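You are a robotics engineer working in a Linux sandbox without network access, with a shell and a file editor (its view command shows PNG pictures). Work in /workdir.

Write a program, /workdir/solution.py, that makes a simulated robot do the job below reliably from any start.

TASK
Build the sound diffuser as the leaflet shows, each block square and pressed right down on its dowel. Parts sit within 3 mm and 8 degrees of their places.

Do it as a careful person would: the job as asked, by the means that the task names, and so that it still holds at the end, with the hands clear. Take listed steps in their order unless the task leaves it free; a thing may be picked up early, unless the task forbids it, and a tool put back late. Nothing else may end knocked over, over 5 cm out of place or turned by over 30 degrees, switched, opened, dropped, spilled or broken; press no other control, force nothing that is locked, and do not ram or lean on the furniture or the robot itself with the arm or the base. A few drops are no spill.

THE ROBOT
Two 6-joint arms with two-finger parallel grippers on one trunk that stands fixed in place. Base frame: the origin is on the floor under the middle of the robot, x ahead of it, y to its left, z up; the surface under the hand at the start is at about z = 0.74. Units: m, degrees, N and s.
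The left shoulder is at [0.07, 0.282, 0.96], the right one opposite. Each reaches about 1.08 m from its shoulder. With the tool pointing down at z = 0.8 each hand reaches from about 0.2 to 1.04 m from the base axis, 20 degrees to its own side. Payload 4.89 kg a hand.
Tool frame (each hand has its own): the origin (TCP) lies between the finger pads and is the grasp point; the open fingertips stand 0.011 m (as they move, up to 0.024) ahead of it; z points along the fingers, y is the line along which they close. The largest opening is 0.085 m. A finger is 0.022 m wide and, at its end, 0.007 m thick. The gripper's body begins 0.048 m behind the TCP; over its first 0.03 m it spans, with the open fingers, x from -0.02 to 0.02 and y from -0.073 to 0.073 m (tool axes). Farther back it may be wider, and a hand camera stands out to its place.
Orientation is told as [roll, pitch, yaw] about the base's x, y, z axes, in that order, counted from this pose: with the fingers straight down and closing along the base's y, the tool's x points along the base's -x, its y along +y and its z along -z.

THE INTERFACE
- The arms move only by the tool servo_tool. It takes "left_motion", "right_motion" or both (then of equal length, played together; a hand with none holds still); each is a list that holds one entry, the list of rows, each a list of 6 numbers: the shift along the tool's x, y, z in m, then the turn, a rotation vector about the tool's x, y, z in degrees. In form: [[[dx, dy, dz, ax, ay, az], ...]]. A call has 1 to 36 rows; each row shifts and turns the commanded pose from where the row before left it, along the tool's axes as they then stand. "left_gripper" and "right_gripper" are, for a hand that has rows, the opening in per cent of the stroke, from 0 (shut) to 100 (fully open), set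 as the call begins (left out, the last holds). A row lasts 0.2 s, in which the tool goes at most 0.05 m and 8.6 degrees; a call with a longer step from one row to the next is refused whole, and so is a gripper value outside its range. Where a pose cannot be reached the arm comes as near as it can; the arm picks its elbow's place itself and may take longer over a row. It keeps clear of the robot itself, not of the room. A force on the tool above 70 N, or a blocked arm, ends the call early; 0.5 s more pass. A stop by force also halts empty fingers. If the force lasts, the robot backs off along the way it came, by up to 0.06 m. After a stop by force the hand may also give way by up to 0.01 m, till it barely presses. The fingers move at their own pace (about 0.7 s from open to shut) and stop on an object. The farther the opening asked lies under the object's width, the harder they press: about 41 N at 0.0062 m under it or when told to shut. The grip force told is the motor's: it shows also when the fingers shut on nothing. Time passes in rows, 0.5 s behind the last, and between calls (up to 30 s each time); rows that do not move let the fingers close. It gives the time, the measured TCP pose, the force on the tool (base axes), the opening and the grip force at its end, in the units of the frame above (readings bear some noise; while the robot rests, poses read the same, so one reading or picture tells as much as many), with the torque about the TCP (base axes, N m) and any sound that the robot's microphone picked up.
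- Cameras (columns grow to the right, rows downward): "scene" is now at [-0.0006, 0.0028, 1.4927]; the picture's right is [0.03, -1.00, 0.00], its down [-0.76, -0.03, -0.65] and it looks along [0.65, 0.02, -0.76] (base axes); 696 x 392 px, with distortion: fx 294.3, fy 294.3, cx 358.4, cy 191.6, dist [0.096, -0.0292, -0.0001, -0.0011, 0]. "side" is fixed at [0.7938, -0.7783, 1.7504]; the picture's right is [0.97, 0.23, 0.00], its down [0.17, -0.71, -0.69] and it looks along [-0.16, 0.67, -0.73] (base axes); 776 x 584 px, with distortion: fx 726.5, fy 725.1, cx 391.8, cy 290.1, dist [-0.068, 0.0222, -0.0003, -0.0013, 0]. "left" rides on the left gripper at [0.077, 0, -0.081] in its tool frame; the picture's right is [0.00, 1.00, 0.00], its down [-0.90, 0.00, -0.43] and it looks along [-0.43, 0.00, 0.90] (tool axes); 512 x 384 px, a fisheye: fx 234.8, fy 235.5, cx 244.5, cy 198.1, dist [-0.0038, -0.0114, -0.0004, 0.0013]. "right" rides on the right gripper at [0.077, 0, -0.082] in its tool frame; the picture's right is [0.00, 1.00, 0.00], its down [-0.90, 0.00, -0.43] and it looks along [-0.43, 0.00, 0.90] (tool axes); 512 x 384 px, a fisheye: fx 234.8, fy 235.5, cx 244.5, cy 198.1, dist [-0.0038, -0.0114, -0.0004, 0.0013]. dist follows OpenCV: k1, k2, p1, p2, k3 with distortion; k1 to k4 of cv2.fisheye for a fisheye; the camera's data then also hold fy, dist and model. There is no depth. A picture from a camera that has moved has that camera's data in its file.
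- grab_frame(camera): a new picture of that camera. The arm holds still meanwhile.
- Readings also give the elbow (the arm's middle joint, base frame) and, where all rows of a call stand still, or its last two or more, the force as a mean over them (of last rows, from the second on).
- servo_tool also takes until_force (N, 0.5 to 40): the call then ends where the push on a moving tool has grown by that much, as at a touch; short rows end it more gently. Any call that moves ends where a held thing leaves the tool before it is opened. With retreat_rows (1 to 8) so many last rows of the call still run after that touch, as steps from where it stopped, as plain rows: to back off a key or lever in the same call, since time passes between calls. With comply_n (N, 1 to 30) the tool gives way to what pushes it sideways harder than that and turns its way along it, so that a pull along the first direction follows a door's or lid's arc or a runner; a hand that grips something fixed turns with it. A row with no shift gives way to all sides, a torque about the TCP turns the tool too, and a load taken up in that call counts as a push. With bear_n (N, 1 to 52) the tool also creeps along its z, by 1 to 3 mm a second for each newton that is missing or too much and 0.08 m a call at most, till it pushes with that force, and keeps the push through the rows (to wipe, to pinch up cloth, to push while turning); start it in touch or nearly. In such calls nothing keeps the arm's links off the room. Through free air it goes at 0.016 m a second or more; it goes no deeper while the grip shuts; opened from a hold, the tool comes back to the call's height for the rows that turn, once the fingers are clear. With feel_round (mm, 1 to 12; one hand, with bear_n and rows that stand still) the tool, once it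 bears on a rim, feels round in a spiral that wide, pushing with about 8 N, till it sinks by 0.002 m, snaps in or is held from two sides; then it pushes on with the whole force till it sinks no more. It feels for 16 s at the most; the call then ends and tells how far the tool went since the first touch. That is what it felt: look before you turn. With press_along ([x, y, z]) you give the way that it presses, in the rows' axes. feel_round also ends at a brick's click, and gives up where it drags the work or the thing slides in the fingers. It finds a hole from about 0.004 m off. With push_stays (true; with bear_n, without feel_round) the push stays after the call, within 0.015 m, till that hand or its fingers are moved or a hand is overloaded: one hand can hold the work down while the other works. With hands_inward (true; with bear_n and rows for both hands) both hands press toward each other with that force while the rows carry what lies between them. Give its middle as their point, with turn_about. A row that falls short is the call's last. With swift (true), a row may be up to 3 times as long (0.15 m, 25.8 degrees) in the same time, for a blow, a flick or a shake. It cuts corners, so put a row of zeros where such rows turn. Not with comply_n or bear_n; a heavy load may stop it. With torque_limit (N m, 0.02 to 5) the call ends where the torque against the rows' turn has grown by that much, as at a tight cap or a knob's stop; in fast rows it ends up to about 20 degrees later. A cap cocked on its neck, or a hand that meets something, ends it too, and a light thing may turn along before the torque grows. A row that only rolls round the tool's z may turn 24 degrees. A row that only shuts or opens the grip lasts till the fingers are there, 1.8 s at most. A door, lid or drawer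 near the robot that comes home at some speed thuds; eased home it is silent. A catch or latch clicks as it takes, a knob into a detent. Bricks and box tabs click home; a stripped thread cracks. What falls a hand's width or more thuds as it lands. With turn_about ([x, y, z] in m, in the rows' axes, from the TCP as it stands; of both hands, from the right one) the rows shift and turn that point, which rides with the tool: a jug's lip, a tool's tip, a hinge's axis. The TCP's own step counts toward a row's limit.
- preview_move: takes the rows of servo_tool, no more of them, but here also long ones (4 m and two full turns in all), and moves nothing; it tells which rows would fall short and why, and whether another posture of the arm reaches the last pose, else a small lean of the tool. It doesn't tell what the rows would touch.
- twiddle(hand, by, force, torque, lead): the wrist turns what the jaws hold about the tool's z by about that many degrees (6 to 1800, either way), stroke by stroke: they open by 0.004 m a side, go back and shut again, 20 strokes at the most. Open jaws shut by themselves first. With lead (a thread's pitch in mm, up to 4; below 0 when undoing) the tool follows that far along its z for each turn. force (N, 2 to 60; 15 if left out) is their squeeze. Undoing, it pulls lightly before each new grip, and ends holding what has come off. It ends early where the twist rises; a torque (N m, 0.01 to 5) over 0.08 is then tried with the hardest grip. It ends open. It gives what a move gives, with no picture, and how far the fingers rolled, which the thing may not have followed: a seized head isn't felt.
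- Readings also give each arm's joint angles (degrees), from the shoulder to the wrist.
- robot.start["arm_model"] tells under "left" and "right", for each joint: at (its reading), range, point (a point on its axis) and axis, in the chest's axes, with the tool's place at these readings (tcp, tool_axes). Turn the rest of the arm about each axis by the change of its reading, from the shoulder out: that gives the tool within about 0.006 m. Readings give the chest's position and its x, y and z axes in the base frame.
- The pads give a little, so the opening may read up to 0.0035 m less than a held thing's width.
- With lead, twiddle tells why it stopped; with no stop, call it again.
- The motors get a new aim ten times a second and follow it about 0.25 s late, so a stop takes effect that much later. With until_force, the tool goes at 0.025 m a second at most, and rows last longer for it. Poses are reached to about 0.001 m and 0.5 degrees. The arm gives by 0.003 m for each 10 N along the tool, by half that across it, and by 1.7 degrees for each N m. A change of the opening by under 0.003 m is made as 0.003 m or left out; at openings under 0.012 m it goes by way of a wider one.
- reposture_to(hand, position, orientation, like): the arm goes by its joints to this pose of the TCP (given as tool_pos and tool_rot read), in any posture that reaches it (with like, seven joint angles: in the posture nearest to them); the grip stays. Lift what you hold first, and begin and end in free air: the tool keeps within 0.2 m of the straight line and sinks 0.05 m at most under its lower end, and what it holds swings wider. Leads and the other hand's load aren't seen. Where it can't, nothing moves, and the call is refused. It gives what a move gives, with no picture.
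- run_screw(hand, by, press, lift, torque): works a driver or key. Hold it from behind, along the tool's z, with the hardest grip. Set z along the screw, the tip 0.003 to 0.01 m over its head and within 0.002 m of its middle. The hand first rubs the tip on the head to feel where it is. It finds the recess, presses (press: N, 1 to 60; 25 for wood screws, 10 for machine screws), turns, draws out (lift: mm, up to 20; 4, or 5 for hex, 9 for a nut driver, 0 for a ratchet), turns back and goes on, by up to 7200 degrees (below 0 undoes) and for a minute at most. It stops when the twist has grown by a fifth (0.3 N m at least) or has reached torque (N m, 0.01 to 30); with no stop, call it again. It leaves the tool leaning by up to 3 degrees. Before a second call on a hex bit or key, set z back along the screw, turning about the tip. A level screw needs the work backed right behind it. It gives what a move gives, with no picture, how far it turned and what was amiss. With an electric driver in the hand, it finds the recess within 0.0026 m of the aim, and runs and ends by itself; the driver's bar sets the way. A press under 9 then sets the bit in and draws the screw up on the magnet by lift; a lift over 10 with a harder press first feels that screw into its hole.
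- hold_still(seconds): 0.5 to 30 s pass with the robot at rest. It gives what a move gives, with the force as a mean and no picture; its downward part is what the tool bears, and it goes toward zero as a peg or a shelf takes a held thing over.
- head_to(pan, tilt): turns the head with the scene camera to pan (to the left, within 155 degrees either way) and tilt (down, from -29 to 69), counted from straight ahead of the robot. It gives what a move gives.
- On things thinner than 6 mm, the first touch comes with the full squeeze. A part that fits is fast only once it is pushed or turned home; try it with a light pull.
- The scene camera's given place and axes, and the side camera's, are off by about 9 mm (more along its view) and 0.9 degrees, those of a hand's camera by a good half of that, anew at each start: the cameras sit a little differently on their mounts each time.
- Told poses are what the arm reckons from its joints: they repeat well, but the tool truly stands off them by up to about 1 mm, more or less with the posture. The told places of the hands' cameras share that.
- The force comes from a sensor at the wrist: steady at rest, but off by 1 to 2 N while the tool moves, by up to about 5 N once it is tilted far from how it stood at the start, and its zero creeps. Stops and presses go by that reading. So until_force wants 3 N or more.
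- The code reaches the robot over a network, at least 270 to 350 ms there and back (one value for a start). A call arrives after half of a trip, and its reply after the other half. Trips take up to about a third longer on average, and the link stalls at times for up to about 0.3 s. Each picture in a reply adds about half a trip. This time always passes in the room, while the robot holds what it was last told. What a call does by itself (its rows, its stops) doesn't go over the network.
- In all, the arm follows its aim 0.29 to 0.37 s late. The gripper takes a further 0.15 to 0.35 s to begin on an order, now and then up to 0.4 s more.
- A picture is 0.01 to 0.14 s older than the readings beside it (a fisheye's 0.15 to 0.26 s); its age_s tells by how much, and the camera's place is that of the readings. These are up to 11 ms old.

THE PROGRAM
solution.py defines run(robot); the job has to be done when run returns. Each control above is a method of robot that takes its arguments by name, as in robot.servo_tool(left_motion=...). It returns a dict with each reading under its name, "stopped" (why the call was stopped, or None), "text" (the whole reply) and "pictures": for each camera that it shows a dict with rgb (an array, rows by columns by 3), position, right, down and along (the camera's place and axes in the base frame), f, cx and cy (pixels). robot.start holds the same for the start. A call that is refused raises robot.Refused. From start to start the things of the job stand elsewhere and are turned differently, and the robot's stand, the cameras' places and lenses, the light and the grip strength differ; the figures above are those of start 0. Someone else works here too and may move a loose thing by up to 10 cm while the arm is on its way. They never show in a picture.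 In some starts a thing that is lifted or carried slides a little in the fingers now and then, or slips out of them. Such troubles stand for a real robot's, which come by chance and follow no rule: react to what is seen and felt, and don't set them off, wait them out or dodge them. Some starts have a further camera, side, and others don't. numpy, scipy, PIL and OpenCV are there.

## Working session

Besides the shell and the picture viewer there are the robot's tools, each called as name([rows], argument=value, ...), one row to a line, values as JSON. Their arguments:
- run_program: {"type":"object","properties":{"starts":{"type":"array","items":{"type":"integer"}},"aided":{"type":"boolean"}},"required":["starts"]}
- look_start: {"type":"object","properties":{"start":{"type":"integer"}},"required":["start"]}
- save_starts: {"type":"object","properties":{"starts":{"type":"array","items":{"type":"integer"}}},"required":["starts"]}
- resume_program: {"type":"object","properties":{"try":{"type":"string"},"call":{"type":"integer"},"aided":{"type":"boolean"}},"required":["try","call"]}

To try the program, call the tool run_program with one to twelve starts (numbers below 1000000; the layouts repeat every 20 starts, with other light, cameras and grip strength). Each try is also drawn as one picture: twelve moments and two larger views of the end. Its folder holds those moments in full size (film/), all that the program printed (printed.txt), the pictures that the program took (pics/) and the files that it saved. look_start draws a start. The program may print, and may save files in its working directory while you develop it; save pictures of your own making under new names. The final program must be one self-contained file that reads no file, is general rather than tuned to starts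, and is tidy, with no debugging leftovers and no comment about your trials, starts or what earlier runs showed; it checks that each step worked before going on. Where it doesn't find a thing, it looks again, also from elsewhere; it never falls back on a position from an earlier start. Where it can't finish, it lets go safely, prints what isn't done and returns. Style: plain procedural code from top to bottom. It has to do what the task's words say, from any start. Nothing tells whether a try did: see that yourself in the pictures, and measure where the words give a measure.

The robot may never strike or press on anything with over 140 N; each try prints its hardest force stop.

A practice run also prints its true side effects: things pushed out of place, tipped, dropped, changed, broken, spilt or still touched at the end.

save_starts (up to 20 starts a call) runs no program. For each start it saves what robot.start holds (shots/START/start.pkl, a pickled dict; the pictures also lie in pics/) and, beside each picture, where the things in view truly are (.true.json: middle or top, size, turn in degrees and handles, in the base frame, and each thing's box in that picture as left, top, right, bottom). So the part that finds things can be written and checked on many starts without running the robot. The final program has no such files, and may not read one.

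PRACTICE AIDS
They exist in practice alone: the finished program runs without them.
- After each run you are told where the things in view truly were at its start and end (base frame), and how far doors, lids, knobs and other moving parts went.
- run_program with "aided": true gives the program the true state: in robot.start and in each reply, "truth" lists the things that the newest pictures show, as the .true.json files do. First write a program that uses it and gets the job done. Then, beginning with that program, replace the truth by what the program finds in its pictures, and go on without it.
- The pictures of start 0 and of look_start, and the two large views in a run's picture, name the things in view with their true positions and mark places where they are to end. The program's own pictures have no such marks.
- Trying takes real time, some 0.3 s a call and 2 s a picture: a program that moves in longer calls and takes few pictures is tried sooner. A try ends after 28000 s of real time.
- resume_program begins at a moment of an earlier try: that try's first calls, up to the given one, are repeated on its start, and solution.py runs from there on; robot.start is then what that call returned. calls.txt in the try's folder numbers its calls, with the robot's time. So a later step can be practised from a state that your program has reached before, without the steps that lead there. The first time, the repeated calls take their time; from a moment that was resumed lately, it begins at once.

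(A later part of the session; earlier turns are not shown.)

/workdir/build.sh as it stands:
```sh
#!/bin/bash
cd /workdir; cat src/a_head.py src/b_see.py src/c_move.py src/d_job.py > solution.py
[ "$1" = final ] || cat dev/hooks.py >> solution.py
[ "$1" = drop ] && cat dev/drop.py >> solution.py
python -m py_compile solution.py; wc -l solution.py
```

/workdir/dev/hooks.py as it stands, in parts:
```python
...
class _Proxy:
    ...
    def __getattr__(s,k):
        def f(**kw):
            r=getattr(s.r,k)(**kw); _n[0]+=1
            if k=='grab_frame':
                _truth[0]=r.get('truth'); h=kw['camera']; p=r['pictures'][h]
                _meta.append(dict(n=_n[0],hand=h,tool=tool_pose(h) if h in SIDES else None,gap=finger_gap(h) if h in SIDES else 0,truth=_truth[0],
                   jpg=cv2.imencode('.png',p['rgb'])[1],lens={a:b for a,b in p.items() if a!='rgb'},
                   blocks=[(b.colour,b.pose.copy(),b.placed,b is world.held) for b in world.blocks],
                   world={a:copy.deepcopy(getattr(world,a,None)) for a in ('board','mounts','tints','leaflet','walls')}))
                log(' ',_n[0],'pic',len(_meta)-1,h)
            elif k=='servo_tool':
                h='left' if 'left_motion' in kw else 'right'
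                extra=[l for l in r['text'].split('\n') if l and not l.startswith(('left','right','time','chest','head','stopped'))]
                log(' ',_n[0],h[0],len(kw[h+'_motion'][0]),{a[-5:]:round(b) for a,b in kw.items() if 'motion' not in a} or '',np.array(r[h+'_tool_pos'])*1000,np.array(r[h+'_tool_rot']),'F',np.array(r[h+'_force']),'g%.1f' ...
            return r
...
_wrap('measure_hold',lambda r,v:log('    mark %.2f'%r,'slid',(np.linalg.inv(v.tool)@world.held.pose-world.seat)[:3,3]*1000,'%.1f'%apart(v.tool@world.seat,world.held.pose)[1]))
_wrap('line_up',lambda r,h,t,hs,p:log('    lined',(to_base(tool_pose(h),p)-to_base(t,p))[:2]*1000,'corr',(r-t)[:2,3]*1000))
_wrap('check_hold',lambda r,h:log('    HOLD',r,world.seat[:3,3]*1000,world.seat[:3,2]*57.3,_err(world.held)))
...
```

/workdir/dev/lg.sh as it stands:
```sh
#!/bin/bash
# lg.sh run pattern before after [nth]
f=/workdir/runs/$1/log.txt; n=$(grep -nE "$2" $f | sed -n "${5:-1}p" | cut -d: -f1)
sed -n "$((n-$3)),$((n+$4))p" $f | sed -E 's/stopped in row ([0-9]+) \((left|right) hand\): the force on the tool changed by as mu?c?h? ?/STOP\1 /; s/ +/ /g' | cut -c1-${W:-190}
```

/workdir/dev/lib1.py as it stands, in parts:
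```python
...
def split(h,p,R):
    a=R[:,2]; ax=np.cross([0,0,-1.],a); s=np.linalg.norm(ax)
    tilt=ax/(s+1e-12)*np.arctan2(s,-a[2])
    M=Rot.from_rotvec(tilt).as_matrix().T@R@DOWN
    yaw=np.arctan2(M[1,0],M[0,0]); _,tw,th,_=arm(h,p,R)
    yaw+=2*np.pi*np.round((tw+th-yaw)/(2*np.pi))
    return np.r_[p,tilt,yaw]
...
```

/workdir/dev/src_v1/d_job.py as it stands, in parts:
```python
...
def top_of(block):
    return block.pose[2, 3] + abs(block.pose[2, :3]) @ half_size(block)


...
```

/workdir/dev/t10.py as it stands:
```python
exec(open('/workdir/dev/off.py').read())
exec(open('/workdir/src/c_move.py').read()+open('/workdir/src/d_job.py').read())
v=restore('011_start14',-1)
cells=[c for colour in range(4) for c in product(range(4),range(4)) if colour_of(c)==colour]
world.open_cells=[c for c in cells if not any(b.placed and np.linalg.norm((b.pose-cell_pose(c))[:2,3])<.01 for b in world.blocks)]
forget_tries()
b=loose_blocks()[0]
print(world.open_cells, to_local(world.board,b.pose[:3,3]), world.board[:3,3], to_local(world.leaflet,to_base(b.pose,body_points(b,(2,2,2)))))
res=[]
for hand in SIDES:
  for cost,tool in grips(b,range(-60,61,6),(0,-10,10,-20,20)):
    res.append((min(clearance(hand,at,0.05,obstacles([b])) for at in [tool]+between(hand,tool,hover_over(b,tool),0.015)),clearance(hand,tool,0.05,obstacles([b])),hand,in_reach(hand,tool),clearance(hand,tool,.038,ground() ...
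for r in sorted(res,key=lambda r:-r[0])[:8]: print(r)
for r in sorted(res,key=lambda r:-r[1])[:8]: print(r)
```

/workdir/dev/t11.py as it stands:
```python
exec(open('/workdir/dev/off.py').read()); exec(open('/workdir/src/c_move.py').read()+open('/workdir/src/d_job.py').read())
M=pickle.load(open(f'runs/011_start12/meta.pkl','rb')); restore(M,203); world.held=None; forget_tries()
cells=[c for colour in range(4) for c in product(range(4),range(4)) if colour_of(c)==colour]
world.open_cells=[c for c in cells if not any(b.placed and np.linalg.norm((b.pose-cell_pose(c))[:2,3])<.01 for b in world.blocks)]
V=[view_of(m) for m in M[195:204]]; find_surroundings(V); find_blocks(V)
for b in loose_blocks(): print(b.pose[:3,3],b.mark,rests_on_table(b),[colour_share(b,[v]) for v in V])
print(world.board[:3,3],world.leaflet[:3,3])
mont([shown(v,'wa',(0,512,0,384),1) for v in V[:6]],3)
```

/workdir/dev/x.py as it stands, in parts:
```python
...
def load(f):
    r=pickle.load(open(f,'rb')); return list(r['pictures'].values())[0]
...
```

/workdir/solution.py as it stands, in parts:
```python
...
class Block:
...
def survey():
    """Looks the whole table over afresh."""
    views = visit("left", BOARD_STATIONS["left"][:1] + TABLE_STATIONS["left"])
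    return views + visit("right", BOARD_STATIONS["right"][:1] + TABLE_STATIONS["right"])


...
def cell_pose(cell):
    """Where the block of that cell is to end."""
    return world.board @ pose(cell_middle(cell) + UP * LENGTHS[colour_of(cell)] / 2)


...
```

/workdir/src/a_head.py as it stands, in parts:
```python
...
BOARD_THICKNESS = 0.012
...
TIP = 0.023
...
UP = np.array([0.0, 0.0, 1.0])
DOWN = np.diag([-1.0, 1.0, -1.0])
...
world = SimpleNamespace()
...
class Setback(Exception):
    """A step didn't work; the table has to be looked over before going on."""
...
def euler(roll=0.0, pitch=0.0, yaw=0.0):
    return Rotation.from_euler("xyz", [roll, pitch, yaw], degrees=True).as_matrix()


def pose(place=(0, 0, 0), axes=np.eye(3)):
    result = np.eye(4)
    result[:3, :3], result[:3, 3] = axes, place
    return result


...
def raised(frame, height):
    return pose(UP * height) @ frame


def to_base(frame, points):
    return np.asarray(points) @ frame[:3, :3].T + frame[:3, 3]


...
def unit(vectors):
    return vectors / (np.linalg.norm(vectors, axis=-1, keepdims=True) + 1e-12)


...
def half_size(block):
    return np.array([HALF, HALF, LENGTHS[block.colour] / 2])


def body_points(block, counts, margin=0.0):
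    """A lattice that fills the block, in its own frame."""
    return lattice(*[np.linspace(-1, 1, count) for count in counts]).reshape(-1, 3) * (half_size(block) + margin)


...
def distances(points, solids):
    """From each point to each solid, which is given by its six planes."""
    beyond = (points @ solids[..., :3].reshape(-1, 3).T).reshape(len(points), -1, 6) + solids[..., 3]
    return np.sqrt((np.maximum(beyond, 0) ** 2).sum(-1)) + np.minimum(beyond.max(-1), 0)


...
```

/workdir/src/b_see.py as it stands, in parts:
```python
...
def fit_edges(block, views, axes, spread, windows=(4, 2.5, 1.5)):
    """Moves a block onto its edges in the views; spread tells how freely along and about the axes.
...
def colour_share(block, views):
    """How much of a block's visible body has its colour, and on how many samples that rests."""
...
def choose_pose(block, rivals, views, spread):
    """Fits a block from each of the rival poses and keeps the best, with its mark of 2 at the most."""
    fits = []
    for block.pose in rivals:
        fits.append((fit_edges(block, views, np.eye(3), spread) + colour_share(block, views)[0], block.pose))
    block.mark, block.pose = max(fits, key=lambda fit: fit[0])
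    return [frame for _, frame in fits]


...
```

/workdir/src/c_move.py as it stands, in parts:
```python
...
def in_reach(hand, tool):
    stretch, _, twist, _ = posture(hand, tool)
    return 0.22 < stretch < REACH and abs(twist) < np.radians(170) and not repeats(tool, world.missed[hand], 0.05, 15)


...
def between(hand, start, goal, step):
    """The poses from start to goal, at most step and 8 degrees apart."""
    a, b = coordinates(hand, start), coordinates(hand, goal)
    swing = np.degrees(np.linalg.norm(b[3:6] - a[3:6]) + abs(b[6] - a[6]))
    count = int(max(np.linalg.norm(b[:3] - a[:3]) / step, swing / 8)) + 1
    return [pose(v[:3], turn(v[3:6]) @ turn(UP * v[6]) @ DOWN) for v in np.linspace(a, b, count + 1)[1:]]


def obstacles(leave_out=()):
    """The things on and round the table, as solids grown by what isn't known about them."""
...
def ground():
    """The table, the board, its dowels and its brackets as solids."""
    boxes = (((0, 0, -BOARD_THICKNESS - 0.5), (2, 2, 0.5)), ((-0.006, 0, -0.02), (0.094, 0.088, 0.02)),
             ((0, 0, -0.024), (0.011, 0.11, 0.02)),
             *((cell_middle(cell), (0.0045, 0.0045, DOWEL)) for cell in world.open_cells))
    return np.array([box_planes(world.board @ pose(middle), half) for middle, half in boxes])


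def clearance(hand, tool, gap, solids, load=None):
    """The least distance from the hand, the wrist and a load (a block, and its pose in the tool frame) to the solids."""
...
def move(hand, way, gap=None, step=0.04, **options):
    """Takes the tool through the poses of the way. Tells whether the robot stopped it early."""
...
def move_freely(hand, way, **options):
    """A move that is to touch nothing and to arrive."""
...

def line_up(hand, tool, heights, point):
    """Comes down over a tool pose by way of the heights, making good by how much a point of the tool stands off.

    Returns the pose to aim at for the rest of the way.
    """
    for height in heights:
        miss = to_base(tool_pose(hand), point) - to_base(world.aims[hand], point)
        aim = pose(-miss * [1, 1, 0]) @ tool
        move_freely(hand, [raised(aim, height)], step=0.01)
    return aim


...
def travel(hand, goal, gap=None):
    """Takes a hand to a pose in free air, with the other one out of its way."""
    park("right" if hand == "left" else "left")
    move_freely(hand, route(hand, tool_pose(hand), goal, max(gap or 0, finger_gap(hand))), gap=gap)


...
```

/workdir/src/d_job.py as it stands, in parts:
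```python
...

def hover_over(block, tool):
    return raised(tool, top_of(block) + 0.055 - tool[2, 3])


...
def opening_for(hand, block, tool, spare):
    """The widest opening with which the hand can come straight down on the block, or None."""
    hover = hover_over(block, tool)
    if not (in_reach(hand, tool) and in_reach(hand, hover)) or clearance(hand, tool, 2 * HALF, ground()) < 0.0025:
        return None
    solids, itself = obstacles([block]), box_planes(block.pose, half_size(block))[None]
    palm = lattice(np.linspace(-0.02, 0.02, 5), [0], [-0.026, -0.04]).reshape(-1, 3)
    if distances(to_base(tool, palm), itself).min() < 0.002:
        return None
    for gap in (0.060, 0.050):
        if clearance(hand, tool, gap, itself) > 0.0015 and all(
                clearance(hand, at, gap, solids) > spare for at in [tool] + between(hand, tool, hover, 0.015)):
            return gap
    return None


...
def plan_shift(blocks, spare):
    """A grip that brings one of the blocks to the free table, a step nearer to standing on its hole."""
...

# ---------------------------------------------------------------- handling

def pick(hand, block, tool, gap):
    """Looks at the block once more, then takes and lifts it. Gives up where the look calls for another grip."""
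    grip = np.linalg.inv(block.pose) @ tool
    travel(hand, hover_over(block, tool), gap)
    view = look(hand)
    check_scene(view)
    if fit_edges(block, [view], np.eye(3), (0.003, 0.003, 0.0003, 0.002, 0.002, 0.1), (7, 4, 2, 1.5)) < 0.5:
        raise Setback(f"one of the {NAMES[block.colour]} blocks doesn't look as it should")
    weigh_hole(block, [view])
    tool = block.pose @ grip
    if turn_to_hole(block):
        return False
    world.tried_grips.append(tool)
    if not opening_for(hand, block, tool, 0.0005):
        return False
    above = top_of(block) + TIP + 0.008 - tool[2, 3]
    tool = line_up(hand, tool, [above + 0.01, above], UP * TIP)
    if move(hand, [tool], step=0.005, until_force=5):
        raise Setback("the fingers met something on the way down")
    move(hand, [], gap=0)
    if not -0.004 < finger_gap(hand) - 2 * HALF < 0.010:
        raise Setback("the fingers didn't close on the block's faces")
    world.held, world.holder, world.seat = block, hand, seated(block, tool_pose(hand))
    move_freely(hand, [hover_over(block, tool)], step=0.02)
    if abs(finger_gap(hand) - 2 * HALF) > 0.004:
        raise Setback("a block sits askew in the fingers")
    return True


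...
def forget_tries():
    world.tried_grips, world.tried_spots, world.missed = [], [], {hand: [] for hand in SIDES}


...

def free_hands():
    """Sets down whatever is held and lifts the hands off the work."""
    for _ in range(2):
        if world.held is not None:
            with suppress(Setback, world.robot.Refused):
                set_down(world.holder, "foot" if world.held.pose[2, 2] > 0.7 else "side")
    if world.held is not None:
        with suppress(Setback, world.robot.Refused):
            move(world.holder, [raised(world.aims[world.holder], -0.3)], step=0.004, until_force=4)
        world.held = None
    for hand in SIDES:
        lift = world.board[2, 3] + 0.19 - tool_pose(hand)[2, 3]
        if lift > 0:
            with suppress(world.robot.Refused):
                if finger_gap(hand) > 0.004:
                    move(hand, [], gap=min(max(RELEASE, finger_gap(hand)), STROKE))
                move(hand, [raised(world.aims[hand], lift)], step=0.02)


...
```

View /workdir/dev/a.png

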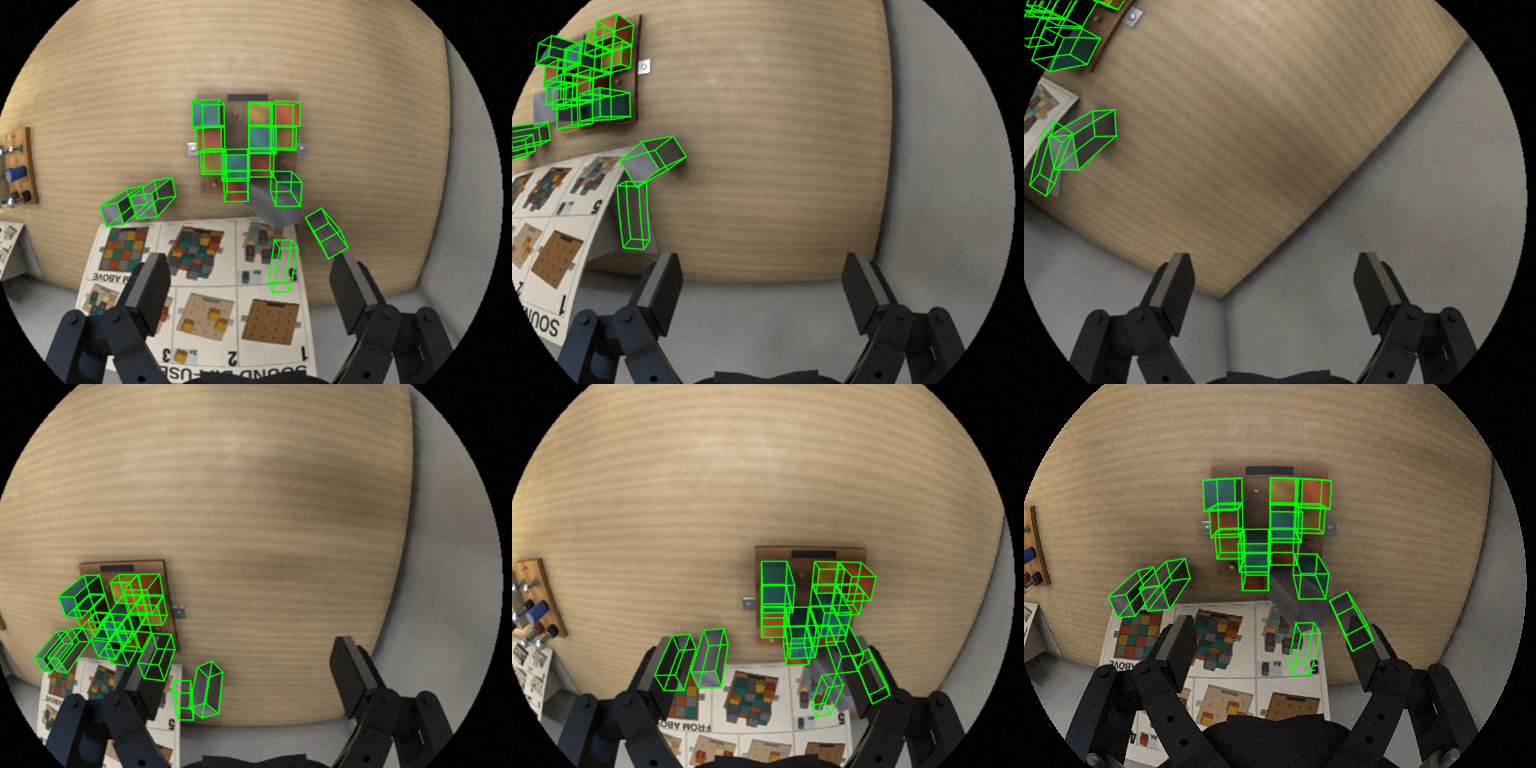

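```bash
cd /workdir; export OMP_NUM_THREADS=1; cp -r src dev/src_011; python - <<'E'
import re
def sub(f,a,b):
    s=open(f).read(); assert s.count(a)==1,(f,a,s.count(a)); open(f,'w').write(s.replace(a,b))
sub('src/b_see.py','''        fits.append((fit_edges(block, views, np.eye(3), spread) + colour_share(block, views)[0], block.pose))
''','''        edges = fit_edges(block, views, np.eye(3), spread)
        share, count = colour_share(block, views)
        fits.append((edges + share * min(count / 40, 1), block.pose))
''')
sub('src/c_move.py','''def line_up(hand, tool, heights, point):''','''def line_up(hand, tool, heights, point, rise=UP):''')
sub('src/c_move.py','''        move_freely(hand, [raised(aim, height)], step=0.01)''','''        move_freely(hand, [pose(rise * height) @ aim], step=0.01)''')
sub('src/d_job.py','''def hover_over(block, tool):
    return raised(tool, top_of(block) + 0.055 - tool[2, 3])
''','''def way_up(tool):
    """The steepest way up that runs along the finger pads, per unit of height."""
    rise = UP - tool[:3, 1] * tool[2, 1]
    return rise / rise[2]


def hover_over(block, tool):
    return pose(way_up(tool) * (top_of(block) + 0.055 - tool[2, 3])) @ tool
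''')
sub('src/d_job.py','''[above + 0.01, above], UP * TIP)''','''[above + 0.01, above], UP * TIP, way_up(tool))''')
sub('src/d_job.py','''can come straight down on''','''can come down on''')
sub('src/d_job.py','''# ---------------------------------------------------------------- handling
''','''def plan_push(block):
    """Two tool poses between which the shut left fingers slide a block out to where it lies free, or None."""
    solids = obstacles([block])
    axes = [axis for axis in (*block.pose[:3, :3].T, *world.board[:3, :2].T) if abs(axis[2]) < 0.1]
    height = world.board[2, 3] - BOARD_THICKNESS + 0.012 + TIP
    for length, axis, sign, yaw in product(np.arange(0.03, 0.25, 0.03), axes, (1, -1), (90, -90, 0, 180)):
        way = sign * unit(axis * [1, 1, 0])
        back = block.pose[:3, 3] - way * (abs(way @ block.pose[:3, :3]) @ half_size(block) + 0.02)
        start = pose((*back[:2], height), euler(yaw=np.degrees(np.arctan2(way[1], way[0])) + yaw) @ DOWN)
        end, points = pose(way * length) @ start, to_base(block.pose, body_points(block, (3, 3, 7)))
        rooms = [distances(points + way * step, np.vstack([solids, ground()[1:]])).min()
                 for step in np.linspace(0, length - 0.012, 12)]
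        if min(rooms) < -0.003 or rooms[-1] < 0.025:
            continue
        corners = raised(start, 0.12), start, end, raised(end, 0.12)
        if all(in_reach("left", tool) and clearance("left", tool, 0, np.vstack([solids, ground()])) > 0.002
               for a, b in zip(corners, corners[1:]) for tool in between("left", a, b, 0.02)):
            return start, end
    return None


# ---------------------------------------------------------------- handling
''')
sub('src/d_job.py','''        forget_tries()
        raise Setback("no block can be taken")
''','''        forget_tries()
        push_out(blocks)
        raise Setback("no block could be taken")
''')
sub('src/d_job.py','''def free_hands():''','''def push_out(blocks):
    """Slides one of the blocks out of a gap that is too narrow for the open fingers."""
    for plan in filter(None, map(plan_push, blocks)):
        start, end = plan
        travel("left", raised(start, 0.12), 0)
        if not move("left", [start], step=0.005, until_force=5):
            move("left", [end], step=0.005, until_force=8)
        return


def free_hands():''')
E
python dev/t11.py; cat >> dev/t10.py <<'E'
t=time.time(); print(plan_push(b),time.time()-t)
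E
python dev/t10.py | tail -9; grep -n "keep_track" -A12 src/c_move.py | sed -n 14,24p
```

```text
[0.76 0.28 0.79] 1.8369113879317962 True [(np.float64(1.0), np.int64(62)), (np.float64(1.0), np.int64(57)), (np.float64(1.0), np.int64(63)), (np.float64(0.9833333333333333), np.int64(60)), (np.float64(0.0), np.int64(0)), (np.float64(1.0), np.int64(32)), (np.float64(1.0), np.int64(54)), (np.float64(0.0), np.int64(0)), (np.float64(1.0), np.int64(2))]
[ 0.69 -0.02  0.79] 1.8221923665154165 True [(np.float64(0.9375), np.int64(64)), (np.float64(0.925), np.int64(40)), (np.float64(0.0), np.int64(0)), (np.float64(0.8620689655172413), np.int64(29)), (np.float64(0.9444444444444444), np.int64(36)), (np.float64(0.9107142857142857), np.int64(56)), (np.float64(1.0), np.int64(60)), (np.float64(0.95), np.int64(60)), (np.float64(1.0), np.int64(33))]
[ 0.71 -0.09  0.79] 1.8836445366528354 True [(np.float64(0.9767441860465116), np.int64(43)), (np.float64(0.75), np.int64(12)), (np.float64(0.0), np.int64(0)), (np.float64(0.9444444444444444), np.int64(18)), (np.float64(0.8235294117647058), np.int64(17)), (np.float64(0.9375), np.int64(32)), (np.float64(1.0), np.int64(64)), (np.float64(0.9807692307692307), np.int64(52)), (np.float64(1.0), np.int64(26))]
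[0.68 0.17 0.85] 1.8751118067978534 False [(np.float64(1.0), np.int64(52)), (np.float64(0.9821428571428571), np.int64(56)), (np.float64(0.0), np.int64(0)), (np.float64(1.0), np.int64(2)), (np.float64(0.6666666666666666), np.int64(3)), (np.float64(0.9696969696969697), np.int64(33)), (np.float64(1.0), np.int64(48)), (np.float64(0.0), np.int64(0)), (np.float64(1.0), np.int64(14))]
[0.62 0.14 0.75] [0.76 0.02 0.74]
(np.float64(-0.0060454961047567875), np.float64(-0.0060454961047567875), 'left', True, np.float64(0.012626246171237272), array([ -0.  ,   0.  , -86.13]), array([0.79, 0.06, 0.78]))
(np.float64(-0.0060454961047567875), np.float64(-0.0060454961047567875), 'left', True, np.float64(0.012626246171237272), array([ 0.  ,  0.  , 93.87]), array([0.79, 0.06, 0.78]))
(np.float64(-0.0060454961047567875), np.float64(-0.0060454961047567875), 'right', True, np.float64(0.012626246171237272), array([ -0.  ,   0.  , -86.13]), array([0.79, 0.06, 0.78]))
(np.float64(-0.0060454961047567875), np.float64(-0.0060454961047567875), 'right', True, np.float64(0.012626246171237272), array([ 0.  ,  0.  , 93.87]), array([0.79, 0.06, 0.78]))
(np.float64(-0.006624423669334512), np.float64(-0.006624423669334512), 'left', True, np.float64(0.015163678656662353), array([-10.  ,   0.  , -86.13]), array([0.79, 0.06, 0.78]))
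(np.float64(-0.006624423669334512), np.float64(-0.006624423669334512), 'left', True, np.float64(0.015163678656662353), array([10.  , -0.  , 93.87]), array([0.79, 0.06, 0.78]))
(np.float64(-0.006624423669334512), np.float64(-0.006624423669334512), 'right', np.False_, np.float64(0.015163678656662353), array([-10.  ,   0.  , -86.13]), array([0.79, 0.06, 0.78]))
(np.float64(-0.006624423669334512), np.float64(-0.006624423669334512), 'right', np.False_, np.float64(0.015163678656662353), array([10.  , -0.  , 93.87]), array([0.79, 0.06, 0.78]))
None 0.6843862533569336
113-    world.aims[hand] = aim if pressing or (distance < 0.003 and angle < 1.2) else tool
114-    world.sounds += world.reading["text"]
115-    if world.held is not None and world.holder == hand:
116-        world.held.pose = tool @ world.seat
117-        if finger_gap(hand) < 0.028:
118-            world.blocks.remove(world.held)
```

```bash
cd /workdir; export OMP_NUM_THREADS=1; python - <<'E'
s=open('src/d_job.py').read()
a=s.index('def plan_push'); b=s.index('# ---------------------------------------------------------------- handling')
s=s[:a]+'''def can_take(block, frame):
    """Whether a hand could take the block if it had that pose."""
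    block.pose, true_pose = frame, block.pose
    plan = plan_shift([block], 0.006)
    block.pose = true_pose
    return plan is not None


def plan_push(block):
    """Two tool poses between which the shut left fingers slide a block to where it can be taken, or None."""
    solids = np.vstack([obstacles([block]), ground()])
    points = to_base(block.pose, body_points(block, (3, 3, 7), -0.003))
    ways = [sign * unit(axis * [1, 1, 0]) for axis in (*block.pose[:3, :3].T, *world.board[:3, :2].T)
            for sign in (1, -1) if abs(axis[2]) < 0.7]
    for length, way in product(np.arange(0.04, 0.25, 0.04), ways):
        if min(distances(points + way * step, solids).min() for step in np.arange(0, length, 0.01)) < 0:
            continue
        x, y, _ = block.pose[:3, 3] - way * (abs(way @ block.pose[:3, :3]) @ half_size(block) + 0.02)
        for yaw in np.degrees(np.arctan2(way[1], way[0])) + np.array([90, -90, 0, 180]):
            start = pose((x, y, world.board[2, 3] + TIP), euler(yaw=yaw) @ DOWN)
            end = pose(way * (length + 0.012)) @ start
            corners = raised(start, 0.12), start, end, raised(end, 0.12)
            if all(in_reach("left", tool) and clearance("left", tool, 0, solids) > 0.002
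                   for a, b in zip(corners, corners[1:]) for tool in between("left", a, b, 0.02)):
                if can_take(block, pose(way * length) @ block.pose):
                    return start, end
                break
    return None


'''+s[b:]
open('src/d_job.py','w').write(s)
E
cat >> dev/t10.py <<'E'
solids = np.vstack([obstacles([b]), ground()])
for yaw in (0,180):
  for y in (-.09,-.06,-.03,0,.03,.06,.09,.12):
    t=world.board@pose((.12,y,TIP),euler(yaw=yaw)@DOWN); print(yaw,y,in_reach('left',t),['%.0f'%(1000*clearance('left',t,0,solids[i:i+1])) for i in range(len(solids)) if clearance('left',t,0,solids[i:i+1])<.01],[i for i in range(len(solids)) if clearance('left',t,0,solids[i:i+1])<.01])
E
python dev/t10.py | tail -24
```

```text
(np.float64(-0.0060454961047567875), np.float64(-0.0060454961047567875), 'left', True, np.float64(0.012626246171237272), array([ 0.  ,  0.  , 93.87]), array([0.79, 0.06, 0.78]))
(np.float64(-0.0060454961047567875), np.float64(-0.0060454961047567875), 'right', True, np.float64(0.012626246171237272), array([ -0.  ,   0.  , -86.13]), array([0.79, 0.06, 0.78]))
(np.float64(-0.0060454961047567875), np.float64(-0.0060454961047567875), 'right', True, np.float64(0.012626246171237272), array([ 0.  ,  0.  , 93.87]), array([0.79, 0.06, 0.78]))
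(np.float64(-0.006624423669334512), np.float64(-0.006624423669334512), 'left', True, np.float64(0.015163678656662353), array([-10.  ,   0.  , -86.13]), array([0.79, 0.06, 0.78]))
(np.float64(-0.006624423669334512), np.float64(-0.006624423669334512), 'left', True, np.float64(0.015163678656662353), array([10.  , -0.  , 93.87]), array([0.79, 0.06, 0.78]))
(np.float64(-0.006624423669334512), np.float64(-0.006624423669334512), 'right', np.False_, np.float64(0.015163678656662353), array([-10.  ,   0.  , -86.13]), array([0.79, 0.06, 0.78]))
(np.float64(-0.006624423669334512), np.float64(-0.006624423669334512), 'right', np.False_, np.float64(0.015163678656662353), array([10.  , -0.  , 93.87]), array([0.79, 0.06, 0.78]))
None 0.296846866607666
0 -0.09 True ['-19'] [18]
0 -0.06 True ['3', '-30'] [13, 18]
0 -0.03 True ['-5', '1', '-19'] [13, 16, 18]
0 0 True ['-5', '-29'] [13, 16]
0 0.03 True ['-3', '10', '-30', '-18'] [11, 13, 16, 17]
0 0.06 True ['-6', '-9', '-26'] [11, 16, 17]
0 0.09 True ['-3', '-18'] [11, 17]
0 0.12 True [] []
180 -0.09 True ['-14', '5'] [4, 18]
180 -0.06 True ['-15', '5'] [4, 18]
180 -0.03 True ['-17', '5'] [4, 18]
180 0 True ['-19', '5'] [4, 16]
180 0.03 True ['-21', '7', '5'] [4, 11, 16]
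180 0.06 True ['-22', '7', '6'] [4, 11, 16]
180 0.09 False ['-24', '7'] [4, 11]
180 0.12 False ['-26'] [4]
```

```bash
cd /workdir; export OMP_NUM_THREADS=1; python - <<'E'
s=open('src/d_job.py').read()
a=s.index('        x, y, _ = block.pose[:3, 3] - way'); b=s.index('            end = pose(way * (length')
s=s[:a]+'''        x, y, _ = block.pose[:3, 3] - way * (abs(way @ block.pose[:3, :3]) @ half_size(block) + 0.02)
        tip, heading = pose((x, y, world.board[2, 3] + 0.008)), np.degrees(np.arctan2(way[1], way[0]))
        for pitch, yaw in product((0, 12, -12, 24, -24), (90, -90, 0, 180)):
            start = tip @ pose(axes=euler(0, pitch, heading + yaw) @ DOWN) @ pose(-UP * TIP)
'''+s[b:]
open('src/d_job.py','w').write(s)
E
python dev/t10.py | tail -25 | head -9
```

```text
(np.float64(-0.0060454961047567875), np.float64(-0.0060454961047567875), 'left', True, np.float64(0.012626246171237272), array([ -0.  ,   0.  , -86.13]), array([0.79, 0.06, 0.78]))
(np.float64(-0.0060454961047567875), np.float64(-0.0060454961047567875), 'left', True, np.float64(0.012626246171237272), array([ 0.  ,  0.  , 93.87]), array([0.79, 0.06, 0.78]))
(np.float64(-0.0060454961047567875), np.float64(-0.0060454961047567875), 'right', True, np.float64(0.012626246171237272), array([ -0.  ,   0.  , -86.13]), array([0.79, 0.06, 0.78]))
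(np.float64(-0.0060454961047567875), np.float64(-0.0060454961047567875), 'right', True, np.float64(0.012626246171237272), array([ 0.  ,  0.  , 93.87]), array([0.79, 0.06, 0.78]))
(np.float64(-0.006624423669334512), np.float64(-0.006624423669334512), 'left', True, np.float64(0.015163678656662353), array([-10.  ,   0.  , -86.13]), array([0.79, 0.06, 0.78]))
(np.float64(-0.006624423669334512), np.float64(-0.006624423669334512), 'left', True, np.float64(0.015163678656662353), array([10.  , -0.  , 93.87]), array([0.79, 0.06, 0.78]))
(np.float64(-0.006624423669334512), np.float64(-0.006624423669334512), 'right', np.False_, np.float64(0.015163678656662353), array([-10.  ,   0.  , -86.13]), array([0.79, 0.06, 0.78]))
(np.float64(-0.006624423669334512), np.float64(-0.006624423669334512), 'right', np.False_, np.float64(0.015163678656662353), array([10.  , -0.  , 93.87]), array([0.79, 0.06, 0.78]))
None 1.1089043617248535
```

```bash
cd /workdir; export OMP_NUM_THREADS=1; cat > dev/t12.py <<'E'
exec(open('/workdir/dev/t10.py').read().split('res=[]')[0])
solids = np.vstack([obstacles([b]), ground()])
block=b
points = to_base(block.pose, body_points(block, (3, 3, 7), -0.003))
for way in (np.array([0,1,0.]),np.array([0,-1,0.])):
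  print([round(1000*distances(points+way*s,solids).min()) for s in np.arange(0,.24,.02)])
  print([can_take(b,pose(way*l)@b.pose) for l in np.arange(0.04, 0.25, 0.04)])
  x, y, _ = block.pose[:3, 3] - way * (abs(way @ block.pose[:3, :3]) @ half_size(block) + 0.02)
  tip, heading = pose((x, y, world.board[2, 3] + 0.008)), np.degrees(np.arctan2(way[1], way[0]))
  for pitch, yaw in product((0, 12, -12, 24, -24), (90, -90)):
    start = tip @ pose(axes=euler(0, pitch, heading + yaw) @ DOWN) @ pose(-UP * TIP)
    print(pitch,heading+yaw,[(int(in_reach('left',t)),round(1000*clearance('left',t,0,solids))) for t in [raised(start,.12),raised(start,.06)]+[pose(way*l)@start for l in (0,.04,.08,.12,.16)]])
E
python dev/t12.py | tail -25
```

```text
 [-0.01 -0.02  0.  ]]
[3, 3, 3, 3, 3, 3, 3, 3, 3, 1, 0, -1]
[False, True, False, True, True, True]
0 180.0 [(1, 39), (1, 15), (1, -13), (1, -15), (1, -17), (1, -20), (0, -22)]
0 0.0 [(1, 39), (1, 27), (1, -22), (1, -14), (1, -22), (1, -21), (1, -13)]
12 180.0 [(1, 38), (1, 16), (1, -12), (1, -12), (1, -12), (1, -12), (0, -4)]
12 0.0 [(0, 41), (1, 32), (1, -9), (1, -4), (1, -9), (1, -4), (1, 9)]
-12 180.0 [(0, 16), (1, -11), (1, -39), (1, -41), (1, -43), (0, -46), (0, -48)]
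-12 0.0 [(1, 38), (1, 16), (1, -13), (1, -16), (1, -13), (1, -41), (1, -16)]
24 180.0 [(1, 37), (1, 5), (1, -29), (1, -20), (1, -29), (1, -20), (0, -15)]
24 0.0 [(0, 42), (0, 32), (0, -8), (0, -10), (0, -12), (1, -15), (1, -17)]
-24 180.0 [(0, -8), (0, -36), (0, -63), (0, -65), (0, -67), (0, -70), (0, -72)]
-24 0.0 [(1, 37), (1, 5), (1, -29), (1, -38), (1, -29), (1, -38), (1, -16)]
[3, 3, 3, 3, 3, 3, 3, 3, 3, 3, 3, 3]
[False, True, True, True, True, True]
0 0.0 [(1, 53), (1, 31), (1, -21), (1, -22), (1, -22), (1, -22), (1, -22)]
0 -180.0 [(0, 33), (0, 6), (0, -21), (1, -19), (1, -17), (1, -14), (1, -12)]
12 0.0 [(1, 54), (1, 32), (1, 6), (1, -9), (1, -9), (1, -9), (1, -9)]
12 -180.0 [(0, 52), (0, 25), (0, -4), (1, -12), (1, -12), (1, -12), (1, -12)]
-12 0.0 [(1, 52), (1, 19), (1, -28), (1, -30), (1, -16), (1, -16), (1, -13)]
-12 -180.0 [(0, 7), (0, -20), (0, -47), (1, -45), (1, -43), (1, -40), (1, -38)]
24 0.0 [(0, 51), (1, 24), (1, -16), (1, -14), (0, -11), (0, -9), (0, -7)]
24 -180.0 [(0, 52), (0, 16), (0, -15), (1, -29), (1, -29), (1, -29), (1, -29)]
-24 0.0 [(1, 52), (1, -3), (1, -28), (1, -30), (1, -29), (1, -30), (1, -29)]
-24 -180.0 [(0, -17), (0, -44), (0, -71), (0, -69), (0, -67), (0, -64), (0, -62)]
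```

```bash
cd /workdir; export OMP_NUM_THREADS=1; python - <<'E'
s=open('src/d_job.py').read()
a=s.index('def plan_push'); b=s.index('# ---------------------------------------------------------------- handling')
s=s[:a]+'''def plan_drag(block):
    """Two poses between which the shut left fingers, on top of a block, slide it to where it can be taken."""
    solids = np.vstack([obstacles([block]), ground()])
    points = to_base(block.pose, body_points(block, (3, 3, 7), -0.003))
    tip = pose((*block.pose[:2, 3], top_of(block)))
    ways = [sign * unit(axis * [1, 1, 0]) for axis in (*block.pose[:3, :3].T, *world.board[:3, :2].T)
            for sign in (1, -1) if abs(axis[2]) < 0.7]
    for length, way in product(np.arange(0.04, 0.25, 0.04), ways):
        if (min(distances(points + way * step, solids).min() for step in np.arange(0, length, 0.01)) < 0
                or not can_take(block, pose(way * length) @ block.pose)):
            continue
        for pitch, yaw in product((0, 8, -8, 16, -16), (0, 90, -90, 180)):
            start = tip @ pose(axes=world.board[:3, :3] @ euler(0, pitch, yaw) @ DOWN) @ pose(-UP * TIP)
            end = pose(way * (length + 0.015)) @ start
            corners = raised(start, 0.08), start, end, raised(end, 0.08)
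            if all(in_reach("left", tool) and clearance("left", tool, 0, solids) > 0.002
                   for a, b in zip(corners, corners[1:]) for tool in between("left", a, b, 0.02)):
                return start, end
    return None


'''+s[b:]
a=s.index('def push_out'); b=s.index('def free_hands')
s=s[:a]+'''def drag_out(blocks):
    """Slides one of the blocks out of a gap that is too narrow for the open fingers."""
    for start, end in filter(None, map(plan_drag, blocks)):
        travel("left", raised(start, 0.08), 0)
        move_freely("left", [raised(start, 0.015)], step=0.02)
        if move("left", [raised(start, -0.03)], step=0.003, until_force=4):
            sink = world.aims["left"][2, 3] - start[2, 3]
            move("left", [raised(end, sink)], step=0.005, bear_n=8, press_along=(-start[2, :3]).tolist())
        return


'''+s[b:]
s=s.replace('push_out(blocks)','drag_out(blocks)')
open('src/d_job.py','w').write(s)
h=open('dev/hooks.py').read().replace("{a[-5:]:round(b) for","{a[-5:]:np.round(b) if isinstance(b,list) else round(b) for"); open('dev/hooks.py','w').write(h)
E
cat > dev/t12.py <<'E'
exec(open('/workdir/dev/t10.py').read().split('res=[]')[0])
t=time.time(); print(plan_drag(b),time.time()-t)
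E
python dev/t12.py | tail -8; tail -3 runs/011_start14/calls.txt; grep -n "no block can" runs/011_start14/log.txt | head -2; W=140 dev/lg.sh 011_start14 "no block can" 8 2; cat dev/drop.py
```

```text
 [-0.01 -0.02  0.  ]]
(array([[-0.99, -0.  , -0.14,  0.79],
       [-0.  ,  1.  , -0.  ,  0.1 ],
       [ 0.14,  0.  , -0.99,  0.8 ],
       [ 0.  ,  0.  ,  0.  ,  1.  ]]), array([[-0.99, -0.  , -0.14,  0.8 ],
       [-0.  ,  1.  , -0.  ,  0.  ],
       [ 0.14,  0.  , -0.99,  0.8 ],
       [ 0.  ,  0.  ,  0.  ,  1.  ]])) 10.0699303150177
1238 2832.2 s servo_tool
1239 2832.6 s grab_frame
1240 2842.2 s servo_tool
1494:SETBACK no block can be taken
1519:SETBACK no block can be taken
 lined [-0.3 -0.1] corr [-0. -0.]
 927 l 36 {'force': 9} [686.6 150. 869.8] [0.2 0.2 0.3] F [ 0.6 -1.2 2.3] g38.9 t2121/2079
 928 l 4 {'force': 9} [687.1 149.8 864.6] [0.2 0.3 0.3] F [ 0.7 -1. 0.8] g38.9 STOP4 t2123/2080
 929 l 24 {'force': 24} [688.8 149. 843.4] [ 0.3 -0.1 0.3] F [-0.1 -0.3 21.2] g38.4 ['heard: snap'] t2129/2088
 930 l 1 {'ipper': 58} [688.8 149. 843.4] [ 0.3 -0.1 0.3] F [-0.4 0.3 1. ] g49.6 t2131/2091
 931 l 4 [687.2 150. 878.2] [0.2 0.3 0.3] F [-0.2 0. 0.6] g49.6 t2133/2092
 932 l 2 [689.1 149.1 888.1] [ 0.3 -0.1 0.3] F [-0.7 0. 0.4] g49.6 t2134/2092
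FILLED (1, 0)
SETBACK no block can be taken
 933 l 1 {'ipper': 58} [689.2 149. 888.2] [ 0.3 -0.1 0.3] F [-0.2 0. 0.1] g49.6 t2141/2102
 934 l 4 [688.6 149.1 941.6] [ 0.3 -0.1 0.3] F [-0.5 0.1 0.4] g49.6 t2143/2103

# ======== development: let blocks fall over the board ========
_rng=[None]; _drops=[0]; _last=[None]
_fd=find_dowel
def find_dowel(home):
    if _rng[0] is None: _rng[0]=np.random.default_rng(int(abs(world.board[:3,3].sum())*1e7))
    r=_rng[0]; n=len(world.open_cells)
    if _last[0]!=n and r.random()<0.62:
        _last[0]=n; _drops[0]+=1; mode=r.choice(3,p=[.25,.55,.2]); tool=home@np.linalg.inv(world.seat)
        tall=max([DOWEL]+[LENGTHS[b.colour] for b in world.blocks if b.placed])
        rim=max([DOWEL]+[LENGTHS[o.colour] for o in world.blocks if o.placed and np.linalg.norm((o.pose-home)[:2,3])<1.6*PITCH])
        if mode==1: travel('left',pose(np.r_[r.uniform(-.07,.07,2)+(world.board-home)[:2,3],tall+.025])@tool)
        else:
            travel('left',raised(tool,rim+.018))
            if mode==2: move('left',[raised(tool,.016)],step=.005,until_force=5)
        log('DROP',mode,NAMES[world.held.colour],world.held.pose[:3,3]*1000)
        move('left',[],gap=.046); move('left',[raised(world.aims['left'],.03)],step=.02); move('left',[],gap=0); move('left',[],gap=0)
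    _fd(home)
```

```bash
cd /workdir; export OMP_NUM_THREADS=1; cat > dev/mkresume.py <<'E'
import sys,pickle
M=pickle.load(open(f'runs/{sys.argv[1]}/meta.pkl','rb')); m=[m for m in M if m['n']>=int(sys.argv[2])][0]
s=pickle.dumps((m['world'],[(c,p) for c,p,placed,held in m['blocks'] if placed]))
open('solution.py','a').write(f'''
def get_bearings():
    w,bs=pickle.loads({s!r})
    vars(world).update(w)
    for c,p in bs:
        world.blocks.append(Block(c,p,placed=True))
    world.open_cells=[c for c in world.open_cells if not any(np.linalg.norm((b.pose-cell_pose(c))[:2,3])<.01 for b in world.blocks)]
    free_hands()
    return survey()
''')
E
./build.sh; python dev/mkresume.py 011_start14 932
```

```text
1597 solution.py
```

resume_program(try="011_start14", call=932, aided=true)

```text
start 14: the program ran to its end; ended at 2260 s after 51 calls; force stops 0; side effects: none; picture: runs/012_start14/film.png
truly, at the start (base frame, m): yellow diffuser block middle [0.491, 0.112, 0.755], turned -84.0 degrees; yellow diffuser block middle [0.571, -0.072, 0.755], turned 108.0 degrees; yellow diffuser block middle [0.533, 0.352, 0.755], turned -77.0 degrees; orange diffuser block middle [0.646, 0.329, 0.759], turned 15.0 degrees; orange diffuser block middle [0.625, -0.144, 0.767], turned -72.0 degrees; orange diffuser block middle [0.577, 0.431, 0.759], turned 171.0 degrees; orange diffuser block middle [0.625, -0.256, 0.767], turned -98.0 degrees; teal diffuser block middle [0.836, 0.338, 0.78], turned -89.0 degrees; teal diffuser block middle [0.72, -0.249, 0.78], turned -97.0 degrees; teal diffuser block middle [0.671, 0.262, 0.78], turned -102.0 degrees; teal diffuser block middle [0.634, -0.061, 0.78], turned -88.0 degrees; grey diffuser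 block middle [0.759, 0.202, 0.792], turned -81.0 degrees; grey diffuser block middle [0.728, -0.024, 0.792], turned -109.0 degrees; grey diffuser block middle [0.742, 0.293, 0.792], turned -81.0 degrees; grey diffuser block middle [0.711, -0.12, 0.792], turned -89.0 degrees; preamp valve middle [0.615, -0.492, 0.775], turned -90.0 degrees
truly, at the end (base frame, m): yellow diffuser block middle [0.687, 0.03, 0.767], turned -90.0 degrees; yellow diffuser block middle [0.647, 0.15, 0.767], turned 89.0 degrees; yellow diffuser block middle [0.607, 0.11, 0.767], turned 0.0 degrees; orange diffuser block middle [0.647, 0.03, 0.78], turned 90.0 degrees; orange diffuser block middle [0.727, 0.07, 0.78], turned -91.0 degrees; orange diffuser block middle [0.687, 0.11, 0.78], turned 90.0 degrees; orange diffuser block middle [0.607, 0.15, 0.78], turned 90.0 degrees; teal diffuser block middle [0.687, 0.07, 0.792], turned -90.0 degrees; teal diffuser block middle [0.607, 0.03, 0.792], turned -90.0 degrees; teal diffuser block middle [0.727, 0.15, 0.792], turned -90.0 degrees; teal diffuser block middle [0.647, 0.11, 0.792], turned 180.0 degrees; grey diffuser block middle [0.727, 0.03, 0.805], turned -90.0 degrees; grey diffuser block middle [0.795, 0.007, 0.759], turned 4.0 degrees; grey diffuser block middle [0.727, 0.11, 0.805], turned -90.0 degrees; grey diffuser block middle [0.687, 0.15, 0.804], turned -90.0 degrees; diffuser leaflet middle [0.916, 0.075, 0.873], turned -86.0 degrees
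Looking again: no block could be taken.
        ~~~~~~~~~^^^^^^^^^^^^^^^^^^^^^^^^^^^^^^^^^^^^^^^^^^^^^^^^^^
  File "solution.py", line 1466, in shift_one
    if pick(hand, block, tool, gap):
       ~~~~^^^^^^^^^^^^^^^^^^^^^^^^
  File "solution.py", line 1568, in f
    before(*a,**k); return g(*a,**k)
                           ~^^^^^^^^
  File "solution.py", line 1248, in pick
    tool = line_up(hand, tool, [above + 0.01, above], UP * TIP, way_up(tool))
  File "solution.py", line 1563, in f
    r=g(*a,**k); after(r,*a,**k); return r
                 ~~~~~^^^^^^^^^^
TypeError: <lambda>() takes 5 positional arguments but 6 were given

calls 51 pics 19 real 2105
```

```bash
cd /workdir; export OMP_NUM_THREADS=1; sed -i "s/lambda r,h,t,hs,p:log('    lined'/lambda r,h,t,hs,p,*_:log('    lined'/" dev/hooks.py; W=170 dev/lg.sh 012_start14 "no block could" 6 3; ./build.sh; python dev/mkresume.py 011_start14 932
```

```text
 grey [788.4 96.5 758.1] up0.00 h-1 1.77 err [ 0.4 0.5 -0.9] (yaw 4.0 tilt 90)
 22 r 11 [ 419.6 -420. 1049.9] [-0.1 -0.2 -0.2] F [1.3 0.3 0.2] g85.2 t2194/2029
 23 l 15 {'ipper': 0} [790.8 97.1 879.9] [-0.2 8. -0.3] F [-0.5 -0.1 0.4] g0.0 t2198/2033
 24 l 5 [790.8 97.1 814.9] [-0.2 7.9 -0.3] F [-0.7 0.4 0.7] g0.0 t2200/2035
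 25 l 17 {'force': 4} [790.3 97.1 802.8] [-0.2 7.9 -0.3] F [-0.3 -0.5 1.7] g0.0 STOP6 t2202/2038
 26 l 20 {'ear_n': 8, 'along': array([-0., -0., 1.])} [796.9 3.1 802.7] [ 0. 7.7 -0.2] F [-0.8 4.2 8.8] g0.0 t2207/2044
SETBACK no block could be taken
 27 l 8 [795.7 1.8 937.6] [-0.1 8.2 -0.2] F [-0.4 -0.2 0.5] g0.0 t2210/2047
 28 l 9 {'ipper': 100} [ 694.4 88.9 1077.7] [ 0.2 7.9 -0.1] F [-0.5 -0.3 0.6] g84.8 t2212/2049
 29 pic 9 left
1597 solution.py
```

resume_program(try="011_start14", call=932, aided=true)

```text
start 14: the program ran to its end; ended at 2347 s after 89 calls; force stops 0; side effects: none; picture: runs/013_start14/film.png
truly, at the start (base frame, m): yellow diffuser block middle [0.491, 0.112, 0.755], turned -84.0 degrees; yellow diffuser block middle [0.571, -0.072, 0.755], turned 108.0 degrees; yellow diffuser block middle [0.533, 0.352, 0.755], turned -77.0 degrees; orange diffuser block middle [0.646, 0.329, 0.759], turned 15.0 degrees; orange diffuser block middle [0.625, -0.144, 0.767], turned -72.0 degrees; orange diffuser block middle [0.577, 0.431, 0.759], turned 171.0 degrees; orange diffuser block middle [0.625, -0.256, 0.767], turned -98.0 degrees; teal diffuser block middle [0.836, 0.338, 0.78], turned -89.0 degrees; teal diffuser block middle [0.72, -0.249, 0.78], turned -97.0 degrees; teal diffuser block middle [0.671, 0.262, 0.78], turned -102.0 degrees; teal diffuser block middle [0.634, -0.061, 0.78], turned -88.0 degrees; grey diffuser block middle [0.759, 0.202, 0.792], turned -81.0 degrees; grey diffuser block middle [0.728, -0.024, 0.792], turned -109.0 degrees; grey diffuser block middle [0.742, 0.293, 0.792], turned -81.0 degrees; grey diffuser block middle [0.711, -0.12, 0.792], turned -89.0 degrees; preamp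 valve middle [0.615, -0.492, 0.775], turned -90.0 degrees
truly, at the end (base frame, m): yellow diffuser block middle [0.687, 0.03, 0.767], turned -90.0 degrees; yellow diffuser block middle [0.647, 0.15, 0.767], turned 89.0 degrees; yellow diffuser block middle [0.607, 0.11, 0.767], turned 0.0 degrees; orange diffuser block middle [0.647, 0.03, 0.78], turned 90.0 degrees; orange diffuser block middle [0.727, 0.07, 0.78], turned -91.0 degrees; orange diffuser block middle [0.687, 0.11, 0.78], turned 90.0 degrees; orange diffuser block middle [0.607, 0.15, 0.78], turned 90.0 degrees; teal diffuser block middle [0.687, 0.07, 0.792], turned -90.0 degrees; teal diffuser block middle [0.607, 0.03, 0.792], turned -90.0 degrees; teal diffuser block middle [0.727, 0.15, 0.792], turned -90.0 degrees; teal diffuser block middle [0.647, 0.11, 0.792], turned 180.0 degrees; grey diffuser block middle [0.727, 0.03, 0.805], turned -90.0 degrees; grey diffuser block middle [0.607, 0.07, 0.805], turned 0.0 degrees; grey diffuser block middle [0.727, 0.11, 0.805], turned -90.0 degrees; grey diffuser block middle [0.687, 0.15, 0.804], turned -90.0 degrees; preamp valve middle [0.615, -0.492, 0.775], turned -90.0 degrees
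Looking again: no block could be taken.
All fifteen blocks are pressed home.
calls 89 pics 24 real 240
```

```bash
cd /workdir; ./build.sh final; awk 'length>120{print FILENAME":"FNR": "length": "$0}' src/*.py; python -m pyflakes solution.py 2>&1 | head; python - <<'E'
import ast,re
s=open('solution.py').read(); t=ast.parse(s)
names=[n.name for n in t.body if isinstance(n,(ast.FunctionDef,ast.ClassDef))]+[x.id for n in t.body if isinstance(n,ast.Assign) for tt in n.targets for x in ast.walk(tt) if isinstance(x,ast.Name)]+[a.asname or a.name for n in t.body if isinstance(n,(ast.Import,ast.ImportFrom)) for a in n.names]
print([n for n in names if len(re.findall(r'\b'+n+r'\b',s))<2])
for f in t.body:
    if isinstance(f,ast.FunctionDef):
        st={x.id for x in ast.walk(f) if isinstance(x,ast.Name) and isinstance(x.ctx,ast.Store)}|{a.arg for a in f.args.args}
        ld={x.id for x in ast.walk(f) if isinstance(x,ast.Name) and isinstance(x.ctx,ast.Load)}
        if st-ld-{'_'}: print(f.name,'unused',st-ld-{'_'})
        if st&set(names): print(f.name,'shadows',st&set(names))
E
```

```text
1528 solution.py
src/b_see.py:254: 121:     mask = sum(outline(view, world.leaflet, np.array([foot - side, foot + side, LEAFLET_TOP + side, LEAFLET_TOP - side]))
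src/b_see.py:261: 123:     corners = np.array([[x, y, -BOARD_THICKNESS] for x, y in ((-0.45, -0.55), (back, -0.55), (back, left), (-0.45, left))])
src/c_move.py:78: 121:     """The least distance from the hand, the wrist and a load (a block, and its pose in the tool frame) to the solids."""
src/c_move.py:155: 131:             for lift, *pulls in sorted(product((0, 0.025, 0.05, 0.08, 0.12, 0.17, 0.23), (0, 0.04, 0.1), (0, 0.04, 0.1)), key=sum)]
src/c_move.py:233: 133:     "left": ((0.14, 0.28, 0.34, 0, 8, 0), (0.04, 0.36, 0.32, 0, 0, 40), (-0.14, 0.22, 0.34, 0, 0, 0), (-0.12, -0.08, 0.34, 0, 0, 0)),
src/d_job.py:80: 121:                       for offset in ((0, 0, 0.02), (0, 0.09, 0.07), (0, -0.09, 0.07), (0, 0.16, 0.11), (0, -0.16, 0.11)))
src/d_job.py:93: 123:         turns = [euler(yaw=yaw) @ euler(pitch=90) @ euler(yaw=spin) for yaw, spin in product((90, -90), range(0, 360, 90))]
python3.13: No module named pyflakes
['run']
peaks shadows {'between'}
resting_matches shadows {'ground'}
find_resting shadows {'ground'}
plan_insert unused {'block'}
```

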